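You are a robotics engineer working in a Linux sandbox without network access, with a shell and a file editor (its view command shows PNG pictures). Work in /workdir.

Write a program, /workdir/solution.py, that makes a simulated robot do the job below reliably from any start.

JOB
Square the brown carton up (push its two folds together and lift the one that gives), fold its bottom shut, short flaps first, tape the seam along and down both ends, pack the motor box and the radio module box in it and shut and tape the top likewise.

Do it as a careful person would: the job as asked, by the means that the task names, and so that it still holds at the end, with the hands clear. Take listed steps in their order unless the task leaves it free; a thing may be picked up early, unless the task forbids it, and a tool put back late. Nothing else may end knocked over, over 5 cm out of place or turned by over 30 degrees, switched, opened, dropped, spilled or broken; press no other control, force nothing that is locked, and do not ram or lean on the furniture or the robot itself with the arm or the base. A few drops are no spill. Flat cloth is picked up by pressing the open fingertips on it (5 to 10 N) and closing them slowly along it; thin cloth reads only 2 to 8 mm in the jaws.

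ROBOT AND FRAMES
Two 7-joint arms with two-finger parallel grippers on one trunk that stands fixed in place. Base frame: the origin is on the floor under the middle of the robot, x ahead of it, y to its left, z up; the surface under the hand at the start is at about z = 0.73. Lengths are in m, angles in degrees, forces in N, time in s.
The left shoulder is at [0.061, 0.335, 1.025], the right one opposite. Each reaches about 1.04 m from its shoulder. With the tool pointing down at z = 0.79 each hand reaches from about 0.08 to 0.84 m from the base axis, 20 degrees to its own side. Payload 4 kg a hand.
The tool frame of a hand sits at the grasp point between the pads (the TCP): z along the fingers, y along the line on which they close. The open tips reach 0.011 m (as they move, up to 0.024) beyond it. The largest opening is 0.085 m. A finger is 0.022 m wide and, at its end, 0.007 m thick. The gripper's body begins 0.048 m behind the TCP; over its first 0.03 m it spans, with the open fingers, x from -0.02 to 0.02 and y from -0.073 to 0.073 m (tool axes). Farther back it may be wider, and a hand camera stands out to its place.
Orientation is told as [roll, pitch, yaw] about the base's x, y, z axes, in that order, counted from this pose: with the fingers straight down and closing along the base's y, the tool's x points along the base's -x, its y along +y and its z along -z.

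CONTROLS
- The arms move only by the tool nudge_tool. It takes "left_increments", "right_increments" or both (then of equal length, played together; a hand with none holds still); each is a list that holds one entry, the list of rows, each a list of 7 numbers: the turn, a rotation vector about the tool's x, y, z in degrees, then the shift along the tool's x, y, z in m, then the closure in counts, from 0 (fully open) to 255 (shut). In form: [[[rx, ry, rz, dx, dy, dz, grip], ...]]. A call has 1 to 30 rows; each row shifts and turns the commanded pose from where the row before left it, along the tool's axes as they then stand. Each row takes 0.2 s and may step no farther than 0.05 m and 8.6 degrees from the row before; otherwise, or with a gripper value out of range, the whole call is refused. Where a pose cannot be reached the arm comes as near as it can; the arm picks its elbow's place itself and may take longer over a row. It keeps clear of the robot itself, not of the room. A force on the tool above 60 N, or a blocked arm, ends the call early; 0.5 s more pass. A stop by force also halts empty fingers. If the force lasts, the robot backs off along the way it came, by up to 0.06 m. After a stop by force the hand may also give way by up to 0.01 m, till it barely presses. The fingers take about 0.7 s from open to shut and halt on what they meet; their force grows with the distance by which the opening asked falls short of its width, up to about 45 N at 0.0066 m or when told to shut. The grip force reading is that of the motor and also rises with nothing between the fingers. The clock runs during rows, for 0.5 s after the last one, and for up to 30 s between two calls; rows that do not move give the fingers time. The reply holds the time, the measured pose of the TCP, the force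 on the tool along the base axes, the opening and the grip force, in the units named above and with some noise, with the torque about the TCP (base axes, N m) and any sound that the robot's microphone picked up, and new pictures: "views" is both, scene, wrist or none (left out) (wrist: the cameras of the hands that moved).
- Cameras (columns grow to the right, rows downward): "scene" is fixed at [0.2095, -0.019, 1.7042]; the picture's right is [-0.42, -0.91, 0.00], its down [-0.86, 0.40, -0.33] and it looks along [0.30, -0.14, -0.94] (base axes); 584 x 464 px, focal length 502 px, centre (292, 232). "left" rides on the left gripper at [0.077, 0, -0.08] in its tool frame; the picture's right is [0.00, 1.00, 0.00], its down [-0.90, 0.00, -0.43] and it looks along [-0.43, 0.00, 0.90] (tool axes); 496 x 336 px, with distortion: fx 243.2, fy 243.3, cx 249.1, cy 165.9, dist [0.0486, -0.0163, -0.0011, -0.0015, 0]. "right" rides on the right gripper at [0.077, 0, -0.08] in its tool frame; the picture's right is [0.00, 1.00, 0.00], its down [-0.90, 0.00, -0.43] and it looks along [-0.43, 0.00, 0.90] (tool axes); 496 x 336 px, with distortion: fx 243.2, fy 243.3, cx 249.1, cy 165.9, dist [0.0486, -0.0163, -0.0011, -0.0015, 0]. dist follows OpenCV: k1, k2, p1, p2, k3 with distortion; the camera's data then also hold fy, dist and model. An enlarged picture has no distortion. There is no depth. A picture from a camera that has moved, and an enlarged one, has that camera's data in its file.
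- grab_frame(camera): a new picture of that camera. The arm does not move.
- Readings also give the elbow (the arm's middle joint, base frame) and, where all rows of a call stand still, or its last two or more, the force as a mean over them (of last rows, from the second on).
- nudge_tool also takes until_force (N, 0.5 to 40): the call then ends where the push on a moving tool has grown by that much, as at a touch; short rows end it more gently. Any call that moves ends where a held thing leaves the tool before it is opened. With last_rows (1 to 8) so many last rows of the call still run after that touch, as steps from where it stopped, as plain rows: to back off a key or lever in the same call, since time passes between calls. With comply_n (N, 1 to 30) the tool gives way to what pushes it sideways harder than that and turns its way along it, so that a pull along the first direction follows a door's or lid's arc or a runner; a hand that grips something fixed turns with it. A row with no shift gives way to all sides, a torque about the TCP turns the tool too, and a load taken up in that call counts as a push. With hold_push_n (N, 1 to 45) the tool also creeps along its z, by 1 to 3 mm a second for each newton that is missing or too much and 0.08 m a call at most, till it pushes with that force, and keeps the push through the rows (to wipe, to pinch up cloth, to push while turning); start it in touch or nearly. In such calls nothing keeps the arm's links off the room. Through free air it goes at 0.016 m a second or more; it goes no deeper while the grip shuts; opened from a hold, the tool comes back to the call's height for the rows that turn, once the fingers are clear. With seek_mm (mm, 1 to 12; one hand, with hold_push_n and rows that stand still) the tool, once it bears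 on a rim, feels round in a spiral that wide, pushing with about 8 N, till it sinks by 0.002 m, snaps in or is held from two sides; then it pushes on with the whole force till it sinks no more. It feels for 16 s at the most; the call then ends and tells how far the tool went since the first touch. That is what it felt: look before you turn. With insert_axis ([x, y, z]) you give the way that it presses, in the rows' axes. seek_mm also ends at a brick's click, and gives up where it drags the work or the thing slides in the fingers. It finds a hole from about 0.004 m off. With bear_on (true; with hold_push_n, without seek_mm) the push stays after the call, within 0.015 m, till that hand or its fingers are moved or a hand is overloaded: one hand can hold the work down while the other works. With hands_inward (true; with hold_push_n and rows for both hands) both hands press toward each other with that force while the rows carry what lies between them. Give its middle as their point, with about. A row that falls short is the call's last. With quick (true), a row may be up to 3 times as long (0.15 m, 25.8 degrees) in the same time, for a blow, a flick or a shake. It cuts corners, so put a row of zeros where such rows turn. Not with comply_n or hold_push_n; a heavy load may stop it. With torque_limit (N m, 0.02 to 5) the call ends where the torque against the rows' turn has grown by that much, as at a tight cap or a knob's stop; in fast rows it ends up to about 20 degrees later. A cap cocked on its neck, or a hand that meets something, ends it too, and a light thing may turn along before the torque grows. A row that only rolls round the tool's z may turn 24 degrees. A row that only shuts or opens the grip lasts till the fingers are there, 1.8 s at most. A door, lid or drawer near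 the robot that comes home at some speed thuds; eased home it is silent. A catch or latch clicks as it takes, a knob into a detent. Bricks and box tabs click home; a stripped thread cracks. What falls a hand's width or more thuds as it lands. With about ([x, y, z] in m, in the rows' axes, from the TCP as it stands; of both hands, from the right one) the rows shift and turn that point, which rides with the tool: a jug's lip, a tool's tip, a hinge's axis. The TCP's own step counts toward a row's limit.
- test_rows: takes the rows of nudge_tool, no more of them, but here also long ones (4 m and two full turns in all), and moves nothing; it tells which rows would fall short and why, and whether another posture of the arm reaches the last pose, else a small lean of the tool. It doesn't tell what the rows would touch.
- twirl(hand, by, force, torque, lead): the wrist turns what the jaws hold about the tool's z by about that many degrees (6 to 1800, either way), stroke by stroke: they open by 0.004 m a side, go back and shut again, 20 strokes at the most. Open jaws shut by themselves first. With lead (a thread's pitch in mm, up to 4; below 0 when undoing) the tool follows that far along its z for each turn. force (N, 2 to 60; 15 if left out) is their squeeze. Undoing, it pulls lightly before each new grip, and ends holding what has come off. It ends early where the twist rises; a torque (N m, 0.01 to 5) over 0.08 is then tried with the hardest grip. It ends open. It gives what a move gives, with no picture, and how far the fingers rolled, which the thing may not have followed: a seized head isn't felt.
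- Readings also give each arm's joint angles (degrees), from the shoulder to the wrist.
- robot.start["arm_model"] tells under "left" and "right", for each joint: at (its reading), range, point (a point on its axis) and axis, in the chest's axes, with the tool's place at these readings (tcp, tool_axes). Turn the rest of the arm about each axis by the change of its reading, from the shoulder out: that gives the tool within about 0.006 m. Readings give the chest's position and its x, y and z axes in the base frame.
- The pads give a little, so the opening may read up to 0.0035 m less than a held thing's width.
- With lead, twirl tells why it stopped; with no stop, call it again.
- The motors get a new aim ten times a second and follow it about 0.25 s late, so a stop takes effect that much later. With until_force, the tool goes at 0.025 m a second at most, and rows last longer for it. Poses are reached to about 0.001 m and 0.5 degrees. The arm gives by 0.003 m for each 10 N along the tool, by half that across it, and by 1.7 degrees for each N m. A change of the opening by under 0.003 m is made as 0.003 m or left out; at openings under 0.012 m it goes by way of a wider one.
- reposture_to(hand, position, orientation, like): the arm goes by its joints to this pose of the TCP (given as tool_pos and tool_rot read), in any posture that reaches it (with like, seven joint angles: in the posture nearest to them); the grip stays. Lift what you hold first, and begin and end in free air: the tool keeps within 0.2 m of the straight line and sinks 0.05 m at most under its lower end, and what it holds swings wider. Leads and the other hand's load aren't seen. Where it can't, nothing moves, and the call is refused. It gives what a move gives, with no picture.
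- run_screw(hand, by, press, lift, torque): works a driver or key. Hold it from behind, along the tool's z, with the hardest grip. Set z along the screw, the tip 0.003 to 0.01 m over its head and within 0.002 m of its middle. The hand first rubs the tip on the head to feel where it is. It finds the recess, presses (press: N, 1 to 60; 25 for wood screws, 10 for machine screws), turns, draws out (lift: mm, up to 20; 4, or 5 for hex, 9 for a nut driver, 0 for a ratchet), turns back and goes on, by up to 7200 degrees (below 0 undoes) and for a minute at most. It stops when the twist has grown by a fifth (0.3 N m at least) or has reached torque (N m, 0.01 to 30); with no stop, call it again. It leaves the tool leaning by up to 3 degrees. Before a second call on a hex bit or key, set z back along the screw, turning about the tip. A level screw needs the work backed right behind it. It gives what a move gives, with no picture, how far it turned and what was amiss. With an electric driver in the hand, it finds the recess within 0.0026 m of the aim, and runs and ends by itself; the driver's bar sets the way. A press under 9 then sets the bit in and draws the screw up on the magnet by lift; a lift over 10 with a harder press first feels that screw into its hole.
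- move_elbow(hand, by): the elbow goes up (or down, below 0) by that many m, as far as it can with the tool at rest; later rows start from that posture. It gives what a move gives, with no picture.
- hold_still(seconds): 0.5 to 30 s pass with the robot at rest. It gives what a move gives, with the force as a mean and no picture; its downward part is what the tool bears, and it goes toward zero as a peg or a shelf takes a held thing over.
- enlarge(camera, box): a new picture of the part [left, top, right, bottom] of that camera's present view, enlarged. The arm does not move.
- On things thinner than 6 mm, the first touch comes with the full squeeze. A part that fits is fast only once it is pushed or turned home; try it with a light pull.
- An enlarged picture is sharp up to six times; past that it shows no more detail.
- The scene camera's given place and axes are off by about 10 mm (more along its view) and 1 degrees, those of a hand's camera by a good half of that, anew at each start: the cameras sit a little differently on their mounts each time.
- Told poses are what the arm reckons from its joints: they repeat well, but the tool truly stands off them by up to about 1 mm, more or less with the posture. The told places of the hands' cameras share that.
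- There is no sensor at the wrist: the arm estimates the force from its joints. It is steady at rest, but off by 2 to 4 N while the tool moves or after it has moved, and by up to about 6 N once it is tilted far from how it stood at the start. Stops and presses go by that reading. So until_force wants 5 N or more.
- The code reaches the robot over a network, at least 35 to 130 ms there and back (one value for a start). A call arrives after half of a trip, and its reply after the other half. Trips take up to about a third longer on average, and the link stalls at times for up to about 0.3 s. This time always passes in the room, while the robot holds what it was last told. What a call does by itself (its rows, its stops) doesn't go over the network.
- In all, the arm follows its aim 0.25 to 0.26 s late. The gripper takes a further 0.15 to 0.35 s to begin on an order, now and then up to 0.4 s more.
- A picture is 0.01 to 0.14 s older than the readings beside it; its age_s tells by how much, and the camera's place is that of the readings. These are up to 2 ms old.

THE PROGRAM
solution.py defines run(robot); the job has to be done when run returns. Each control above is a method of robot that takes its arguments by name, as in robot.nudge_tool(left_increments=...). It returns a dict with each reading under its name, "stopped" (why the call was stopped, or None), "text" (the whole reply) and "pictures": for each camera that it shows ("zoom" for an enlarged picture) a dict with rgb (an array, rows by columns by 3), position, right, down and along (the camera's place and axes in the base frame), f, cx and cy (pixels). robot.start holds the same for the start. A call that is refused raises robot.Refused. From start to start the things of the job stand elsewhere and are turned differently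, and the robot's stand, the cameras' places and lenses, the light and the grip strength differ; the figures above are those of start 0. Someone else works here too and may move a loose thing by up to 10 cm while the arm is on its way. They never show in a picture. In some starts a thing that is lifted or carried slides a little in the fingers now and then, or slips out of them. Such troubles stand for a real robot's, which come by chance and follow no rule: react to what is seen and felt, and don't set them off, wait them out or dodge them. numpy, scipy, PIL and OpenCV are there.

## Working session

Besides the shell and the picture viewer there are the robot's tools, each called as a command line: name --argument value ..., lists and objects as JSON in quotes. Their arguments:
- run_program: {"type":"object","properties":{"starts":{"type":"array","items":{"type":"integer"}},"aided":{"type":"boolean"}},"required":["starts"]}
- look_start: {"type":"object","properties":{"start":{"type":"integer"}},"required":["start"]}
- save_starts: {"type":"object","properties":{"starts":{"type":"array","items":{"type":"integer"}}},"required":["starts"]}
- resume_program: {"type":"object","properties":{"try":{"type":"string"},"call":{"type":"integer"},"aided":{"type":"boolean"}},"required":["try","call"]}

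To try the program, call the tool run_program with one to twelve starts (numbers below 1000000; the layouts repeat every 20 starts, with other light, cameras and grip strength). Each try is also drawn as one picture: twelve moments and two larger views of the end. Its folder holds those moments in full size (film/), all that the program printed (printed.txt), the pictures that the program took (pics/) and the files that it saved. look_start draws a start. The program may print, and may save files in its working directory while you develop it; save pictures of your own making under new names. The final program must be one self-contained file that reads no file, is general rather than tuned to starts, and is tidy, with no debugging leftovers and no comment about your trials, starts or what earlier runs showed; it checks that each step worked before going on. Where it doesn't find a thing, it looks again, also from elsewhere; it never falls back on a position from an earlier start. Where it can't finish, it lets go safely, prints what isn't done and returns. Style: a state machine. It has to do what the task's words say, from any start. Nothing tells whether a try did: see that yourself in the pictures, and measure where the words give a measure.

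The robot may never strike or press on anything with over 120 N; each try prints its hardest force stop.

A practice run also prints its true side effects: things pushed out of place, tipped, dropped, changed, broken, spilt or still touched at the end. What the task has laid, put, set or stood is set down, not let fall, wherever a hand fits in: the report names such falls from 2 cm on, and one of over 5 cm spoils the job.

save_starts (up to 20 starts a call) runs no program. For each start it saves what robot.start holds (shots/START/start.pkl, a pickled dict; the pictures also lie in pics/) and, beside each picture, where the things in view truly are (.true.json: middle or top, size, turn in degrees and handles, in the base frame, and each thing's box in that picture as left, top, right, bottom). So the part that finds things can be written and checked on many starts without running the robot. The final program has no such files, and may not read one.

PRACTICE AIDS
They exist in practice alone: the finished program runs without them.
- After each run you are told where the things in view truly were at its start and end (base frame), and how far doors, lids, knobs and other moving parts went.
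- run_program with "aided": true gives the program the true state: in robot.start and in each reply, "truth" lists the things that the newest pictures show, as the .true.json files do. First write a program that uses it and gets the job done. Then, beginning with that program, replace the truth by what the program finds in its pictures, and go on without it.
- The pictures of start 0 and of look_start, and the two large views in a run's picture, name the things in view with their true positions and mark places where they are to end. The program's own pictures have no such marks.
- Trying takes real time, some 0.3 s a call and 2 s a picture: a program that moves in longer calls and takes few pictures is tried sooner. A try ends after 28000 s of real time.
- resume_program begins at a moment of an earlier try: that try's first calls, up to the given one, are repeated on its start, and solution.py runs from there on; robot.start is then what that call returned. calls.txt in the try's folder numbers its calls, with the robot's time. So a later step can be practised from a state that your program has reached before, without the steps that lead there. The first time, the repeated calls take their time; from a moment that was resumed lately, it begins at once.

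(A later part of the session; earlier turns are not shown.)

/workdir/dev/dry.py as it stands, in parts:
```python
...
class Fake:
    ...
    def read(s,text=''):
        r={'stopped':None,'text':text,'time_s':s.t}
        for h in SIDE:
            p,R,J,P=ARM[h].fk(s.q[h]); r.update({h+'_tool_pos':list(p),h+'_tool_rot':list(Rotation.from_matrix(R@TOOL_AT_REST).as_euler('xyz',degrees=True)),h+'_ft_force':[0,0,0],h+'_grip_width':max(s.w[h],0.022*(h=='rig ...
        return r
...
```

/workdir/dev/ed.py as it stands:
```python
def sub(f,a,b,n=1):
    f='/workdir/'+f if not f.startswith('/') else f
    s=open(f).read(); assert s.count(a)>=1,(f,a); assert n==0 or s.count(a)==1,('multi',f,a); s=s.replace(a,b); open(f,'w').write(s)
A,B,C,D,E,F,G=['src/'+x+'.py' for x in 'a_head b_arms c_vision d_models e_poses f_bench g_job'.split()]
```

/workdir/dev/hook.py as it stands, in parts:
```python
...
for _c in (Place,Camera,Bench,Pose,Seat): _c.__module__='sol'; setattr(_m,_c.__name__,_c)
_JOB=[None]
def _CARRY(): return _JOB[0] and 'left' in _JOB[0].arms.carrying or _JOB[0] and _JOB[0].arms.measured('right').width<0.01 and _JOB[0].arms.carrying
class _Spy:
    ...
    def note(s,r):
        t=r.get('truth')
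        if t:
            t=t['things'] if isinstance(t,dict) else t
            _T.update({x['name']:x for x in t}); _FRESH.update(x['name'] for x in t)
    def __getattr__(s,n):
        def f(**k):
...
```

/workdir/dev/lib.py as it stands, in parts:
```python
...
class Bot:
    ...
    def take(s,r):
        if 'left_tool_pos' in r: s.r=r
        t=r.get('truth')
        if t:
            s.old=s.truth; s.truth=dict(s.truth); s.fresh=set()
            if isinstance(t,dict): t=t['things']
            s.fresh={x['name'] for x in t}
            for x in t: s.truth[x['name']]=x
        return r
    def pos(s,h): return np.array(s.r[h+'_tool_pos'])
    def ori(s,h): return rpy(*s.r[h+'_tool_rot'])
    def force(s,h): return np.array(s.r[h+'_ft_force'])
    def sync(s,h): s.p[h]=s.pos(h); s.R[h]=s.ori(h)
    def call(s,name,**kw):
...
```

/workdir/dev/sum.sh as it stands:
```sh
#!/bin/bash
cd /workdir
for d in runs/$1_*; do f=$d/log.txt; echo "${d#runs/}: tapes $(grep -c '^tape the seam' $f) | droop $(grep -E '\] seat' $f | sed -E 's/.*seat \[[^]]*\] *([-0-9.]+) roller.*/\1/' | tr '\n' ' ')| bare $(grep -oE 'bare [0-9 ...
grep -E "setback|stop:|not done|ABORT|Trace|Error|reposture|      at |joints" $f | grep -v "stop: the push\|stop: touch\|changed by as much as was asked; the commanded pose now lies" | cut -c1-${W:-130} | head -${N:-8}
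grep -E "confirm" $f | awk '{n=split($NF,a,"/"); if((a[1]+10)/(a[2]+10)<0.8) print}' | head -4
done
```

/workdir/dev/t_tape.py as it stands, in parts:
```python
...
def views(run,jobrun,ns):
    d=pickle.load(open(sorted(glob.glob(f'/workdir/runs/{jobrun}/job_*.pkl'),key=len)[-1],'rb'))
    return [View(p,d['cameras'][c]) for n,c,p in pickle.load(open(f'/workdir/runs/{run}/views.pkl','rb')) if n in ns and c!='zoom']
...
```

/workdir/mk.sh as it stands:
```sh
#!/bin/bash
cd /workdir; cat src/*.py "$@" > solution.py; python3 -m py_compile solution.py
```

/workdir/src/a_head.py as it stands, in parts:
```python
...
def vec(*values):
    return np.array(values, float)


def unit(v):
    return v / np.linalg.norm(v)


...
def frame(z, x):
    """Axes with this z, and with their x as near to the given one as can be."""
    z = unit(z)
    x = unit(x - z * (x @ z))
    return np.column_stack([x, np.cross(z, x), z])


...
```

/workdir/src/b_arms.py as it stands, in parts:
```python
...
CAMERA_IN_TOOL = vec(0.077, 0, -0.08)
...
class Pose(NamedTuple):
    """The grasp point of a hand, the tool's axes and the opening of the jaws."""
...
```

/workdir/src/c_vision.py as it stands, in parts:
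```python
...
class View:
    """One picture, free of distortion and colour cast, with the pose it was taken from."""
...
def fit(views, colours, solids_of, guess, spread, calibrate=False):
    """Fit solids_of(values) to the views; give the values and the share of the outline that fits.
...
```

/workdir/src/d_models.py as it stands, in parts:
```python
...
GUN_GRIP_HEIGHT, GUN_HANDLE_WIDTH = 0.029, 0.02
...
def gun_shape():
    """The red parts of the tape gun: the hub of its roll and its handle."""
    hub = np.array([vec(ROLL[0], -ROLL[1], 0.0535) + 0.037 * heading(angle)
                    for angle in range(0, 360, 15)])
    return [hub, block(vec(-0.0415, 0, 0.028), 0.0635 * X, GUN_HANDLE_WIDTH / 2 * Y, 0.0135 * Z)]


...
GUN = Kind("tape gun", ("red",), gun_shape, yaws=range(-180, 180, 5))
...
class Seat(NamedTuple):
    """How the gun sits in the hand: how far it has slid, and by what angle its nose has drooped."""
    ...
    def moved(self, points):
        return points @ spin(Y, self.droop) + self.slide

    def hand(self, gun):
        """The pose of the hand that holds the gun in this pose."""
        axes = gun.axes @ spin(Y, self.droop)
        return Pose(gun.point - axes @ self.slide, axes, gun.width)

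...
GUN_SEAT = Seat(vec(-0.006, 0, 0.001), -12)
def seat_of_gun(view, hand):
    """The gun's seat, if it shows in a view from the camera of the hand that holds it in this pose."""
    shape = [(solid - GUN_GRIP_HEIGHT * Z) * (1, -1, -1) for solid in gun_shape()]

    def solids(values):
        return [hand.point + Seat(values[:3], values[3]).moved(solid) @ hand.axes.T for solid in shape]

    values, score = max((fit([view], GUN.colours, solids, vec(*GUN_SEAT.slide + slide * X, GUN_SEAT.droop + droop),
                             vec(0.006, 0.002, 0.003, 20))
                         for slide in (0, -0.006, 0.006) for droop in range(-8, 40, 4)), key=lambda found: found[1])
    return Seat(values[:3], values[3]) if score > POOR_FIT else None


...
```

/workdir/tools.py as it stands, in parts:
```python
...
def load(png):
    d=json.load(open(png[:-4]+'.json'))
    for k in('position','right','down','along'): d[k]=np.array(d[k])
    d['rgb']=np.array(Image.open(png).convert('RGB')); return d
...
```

```bash
cd /workdir; cat > dev/t_slide.py <<'E'
import re,time
exec(open('/workdir/dev/t_tape.py').read().split("def show")[0])
def handof(view):
    cam=np.column_stack([(0,1,0),unit(vec(-0.9,0,-0.43)),unit(vec(-0.43,0,0.9))]); A=view.axes@frame(cam[:,2],cam[:,0]).T
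    return Pose(view.position-A@CAMERA_IN_TOOL,A,0.022)
shape = [(solid - GUN_GRIP_HEIGHT * Z) * (1, -1, -1) for solid in gun_shape()]
for a in args:
    d,n=a.split(':'); L=pickle.load(open(f'/workdir/runs/{d}/views.pkl','rb')); cams=pickle.load(open(f'/workdir/runs/{d}/job_0.pkl','rb'))['cameras']
    import glob; cams=pickle.load(open(sorted(glob.glob(f'/workdir/runs/{d}/job_*.pkl'))[-1],'rb'))['cameras']
    v=[View(p,cams[c]) for k,c,p in L if k==int(n)][0]; hand=handof(v)
    def solids(values): return [hand.point + Seat(values[:3], values[3]).moved(solid) @ hand.axes.T for solid in shape]
    for slide in (-0.006,0,0.006,0.02,0.035,0.05,0.065,0.08):
        t=time.time(); r=max((fit([v], GUN.colours, solids, vec(*GUN_SEAT.slide + slide * X, GUN_SEAT.droop + droop),vec(0.006, 0.002, 0.003, 20)) for droop in range(-8,40,4)),key=lambda f:f[1])
        print(a,slide,(1000*r[0][:3]).round(1),r[0][3].round(1),round(r[1],2),round(time.time()-t,1))
E
python3 dev/t_slide.py 087_start38:253 087_start38:255 087_start38:237 084_start38:231
```

```text
087_start38:253 -0.006 [-7.5  0.7  0.7] -2.0 0.16 0.4
087_start38:253 0 [-2.7 -0.3  0.6] -4.8 0.18 0.4
087_start38:253 0.006 [-2.3  0.1  0.8] -4.3 0.19 0.4
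087_start38:253 0.02 [15.7 -1.2  0.9] 9.2 0.13 0.4
087_start38:253 0.035 [36.8 -1.2  2. ] 4.7 0.26 0.4
087_start38:253 0.05 [49.7 -1.  -0.6] -12.1 0.34 0.4
087_start38:253 0.065 [60.8 -0.7 -8.7] -20.7 0.53 0.5
087_start38:253 0.08 [62.7 -0.7 -9.2] -20.4 0.54 0.5
087_start38:255 -0.006 [-4.3 -0.8  0.4] -5.2 0.18 0.4
087_start38:255 0 [-4.3  0.2  0.7] -3.6 0.18 0.4
087_start38:255 0.006 [-2.  -0.3  0.9] -5.0 0.18 0.4
087_start38:255 0.02 [17.7 -1.2  1.7] 0.7 0.14 0.4
087_start38:255 0.035 [32.7 -1.1  2.1] 2.1 0.19 0.4
087_start38:255 0.05 [59.7 -0.7 -8.3] -20.7 0.45 0.4
087_start38:255 0.065 [ 61.9  -0.7 -10. ] -16.7 0.5 0.5
087_start38:255 0.08 [ 63.1  -0.6 -10.5] -15.7 0.51 0.4
087_start38:237 -0.006 [-1.2  0.1  2. ] -11.9 0.79 0.4
087_start38:237 0 [-1.2  0.1  2. ] -11.9 0.8 0.4
087_start38:237 0.006 [-1.1  0.   2.1] -12.1 0.79 0.4
087_start38:237 0.02 [-1.1  0.   2.1] -12.0 0.79 0.4
087_start38:237 0.035 [27.2 -1.   0.1] -5.5 0.12 0.4
087_start38:237 0.05 [43.8 -1.1  0.5] -3.9 0.22 0.4
087_start38:237 0.065 [58.9 -1.1  0.5] -3.1 0.19 0.4
087_start38:237 0.08 [74.1 -0.6  0.5] 6.1 0.1 0.4
084_start38:231 -0.006 [-1.8  1.1  1.1] -3.8 0.7 0.4
084_start38:231 0 [-1.7  1.1  1.4] -4.1 0.71 0.4
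084_start38:231 0.006 [-1.7  1.   1.3] -4.1 0.7 0.4
084_start38:231 0.02 [-1.6  1.   1.7] -4.4 0.71 0.4
084_start38:231 0.035 [28.3 -0.9  1.2] 15.9 0.07 0.4
084_start38:231 0.05 [43.9 -1.   0.6] -8.3 0.14 0.4
084_start38:231 0.065 [59.1 -0.4  1. ] 3.7 0.11 0.4
084_start38:231 0.08 [75.5  2.2  0.5] -13.7 0.14 0.4
```

```bash
cd /workdir; grep -n "POOR_FIT =\|GOOD_FIT" src/*.py | head -2; cat > /tmp/e.py <<'E'
exec(open('/workdir/dev/ed.py').read())
sub(D,'''for slide in (0, -0.006, 0.006) for droop in range(-8, 40, 4)), key=lambda found: found[1])''','''for slide in np.arange(-0.004, 0.08, 0.012) for droop in range(-8, 40, 4)), key=lambda found: found[1])''')
sub('/workdir/dev/hook.py','''            _T.update({x['name']:x''','''            for x in t:
                k=(x['name'],x['centre'][2]>0.75)
                if 'leaflet' in k[0] or 'shirt' in k[0]:
                    if k in _STILL and np.linalg.norm(vec(*x['centre'])-_STILL[k])>0.0018: print(f'      [{_N[0]}] NUDGED',k[0],(1000*(vec(*x['centre'])-_STILL[k])).round())
                    _STILL[k]=vec(*x['centre'])
            _T.update({x['name']:x''')
sub('/workdir/dev/hook.py','_JOB=[None]','_JOB=[None]; _STILL={}')
E
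python3 /tmp/e.py; sed -i 's/"setback|stop:|not done|ABORT|Trace|Error|reposture|      at |joints"/"setback|stop:|not done|ABORT|Trace|Error|reposture|NUDGED|short by|      at "/' dev/sum.sh; sed -n 1,130p src/d_models.py
```

```text
src/c_vision.py:16:GOOD_FIT, POOR_FIT = 0.6, 0.3
src/g_job.py:96:            if sighting.score > GOOD_FIT and sighting.place.near(place, 0.04, 360):
# --------------------------------------------------------------------------------- things

CARD = 0.0035
HALF_LENGTH, HALF_WIDTH, HALF_HEIGHT = 0.1, 0.07, 0.05
FLAP = 0.071
# From the middle of the carton's height to the creases of its long and short flaps.
LONG_CREASE, SHORT_CREASE = 0.0485, 0.0445
# Height of the carton's middle and of its upper end, upright and upside down.
MIDDLE = {True: HALF_HEIGHT, False: LONG_CREASE + FLAP}
TOP = {upright: TABLE + middle + HALF_HEIGHT for upright, middle in MIDDLE.items()}
BOXES = {"radio module box": ("green", (0.095, 0.052, 0.032)),
         "motor box": ("blue", (0.056, 0.056, 0.04))}
# The tape gun's own axes: x along its handle toward the roller, z toward the side that it lies on.
GUN_GRIP_HEIGHT, GUN_HANDLE_WIDTH = 0.029, 0.02
ROLL, ROLL_RADIUS = vec(0.083, -0.028, 0), 0.055
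ROLLER, ROLLER_RADIUS = vec(0.1885, 0.0335, 0), 0.012
CORNER_SIGNS = np.array([(x, y, z) for x in (-1, 1) for y in (-1, 1) for z in (-1, 1)])


class Kind(NamedTuple):
    """A thing in one of its states: its colours, and its solids as they depend on some angles."""
    name: str
    colours: tuple
    shape: Callable
    angles: tuple = ()
    yaws: range = range(-90, 90, 5)


class Sighting(NamedTuple):
    kind: Kind
    place: Place
    angles: np.ndarray
    score: float

    @property
    def solids(self):
        return placed(self.kind.shape(*self.angles), self.place)

    @property
    def shear(self):
        return self.angles[0]

    @property
    def long_flaps(self):
        return self.angles[1::2]

    @property
    def short_flaps(self):
        return self.angles[2::2]


def block(middle, *half_edges):
    return middle + CORNER_SIGNS @ np.array(half_edges)


def placed(shape, place):
    axes = spin(Z, place.yaw)
    return [solid @ axes.T + place.centre for solid in shape]


def carton_panels(shear, upper=(0, 0, 0, 0), lower=0):
    """Walls and flaps around the z axis; upper and lower are the angles of the flaps.

    The walls come in the order right, far, left, near. A square carton has a shear of 90.
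    """
    length, width = HALF_LENGTH * X, HALF_WIDTH * heading(shear)
    panels = []
    for index, (middle, half) in enumerate(((-width, length), (length, width),
                                            (width, -length), (-length, -width))):
        out = unit(vec(half[1], -half[0], 0))
        middle = middle + CARD / 2 * out
        crease = SHORT_CREASE if index % 2 else LONG_CREASE
        panels.append(block(middle, half, CARD / 2 * out, crease * Z))
        for up, angle in ((Z, upper[index]), (-Z, lower)):
            flap = FLAP / 2 * (up * cosd(angle) - out * sind(angle))
            panels.append(block(middle + crease * up + flap, half - CARD * unit(half), flap,
                                CARD / 2 * (out * cosd(angle) + up * sind(angle))))
    return panels


def flat_shape():
    """The carton as it comes: x from fold to fold, with the short panel on top at -x."""
    axes = np.column_stack([X, Z, -Y])
    return [panel @ axes.T + (CARD + HALF_WIDTH * sind(2)) * Z for panel in carton_panels(2)]


def tube_shape(shear):
    """The opened carton on a short wall, with x along the tube; at a low shear it leans to +y."""
    axes = np.column_stack([Z, Y, -X]) @ spin(Z, 90 - shear)
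    return [panel @ axes.T + (CARD + HALF_LENGTH * sind(shear)) * Z for panel in carton_panels(shear)]


def standing(upright, long_flaps, short_flaps):
    """The carton on its shut bottom or upside down, with each upper flap at any of its angles."""
    def shape(shear, *flaps):
        return [panel + MIDDLE[upright] * Z for panel in carton_panels(shear, flaps, 90 * upright)]
    return [Kind("upright carton" if upright else "upturned carton", ("card", "tape"), shape, (90, *flaps))
            for flaps in itertools.product(long_flaps, short_flaps, repeat=2)]


def gun_shape():
    """The red parts of the tape gun: the hub of its roll and its handle."""
    hub = np.array([vec(ROLL[0], -ROLL[1], 0.0535) + 0.037 * heading(angle)
                    for angle in range(0, 360, 15)])
    return [hub, block(vec(-0.0415, 0, 0.028), 0.0635 * X, GUN_HANDLE_WIDTH / 2 * Y, 0.0135 * Z)]


def box_kinds(name):
    """The box on each of its faces, with its longer side along x."""
    colour, (length, width, height) = BOXES[name]
    sizes = dict.fromkeys([(length, width, height), (length, height, width), (width, height, length)])
    return [Kind(name, (colour,), lambda size=size: [block(size[2] / 2 * Z, *np.diag(size) / 2)])
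            for size in sizes]


FLAT = Kind("flat carton", ("card",), flat_shape)
TUBE = Kind("opened carton", ("card",), tube_shape, (90,))
GUN = Kind("tape gun", ("red",), gun_shape, yaws=range(-180, 180, 5))


def refine(views, kind, place, calibrate=False):
    """The sighting that fits the views best, starting from this place."""
    def place_of(values):
        return Place(vec(values[0], values[1], place.centre[2]), values[2])

    values, score = fit(views, kind.colours,
                        lambda values: placed(kind.shape(*values[3:]), place_of(values)),
                        vec(*place.centre[:2], place.yaw, *kind.angles),
                        vec(0.03, 0.03, 10, *[8] * len(kind.angles)), calibrate)
    return Sighting(kind, place_of(values), values[3:], score)
```

```bash
cd /workdir; ./mk.sh dev/hook.py; rm -rf bak/src_088; cp -r src bak/src_088
```

```text
(no output)
```

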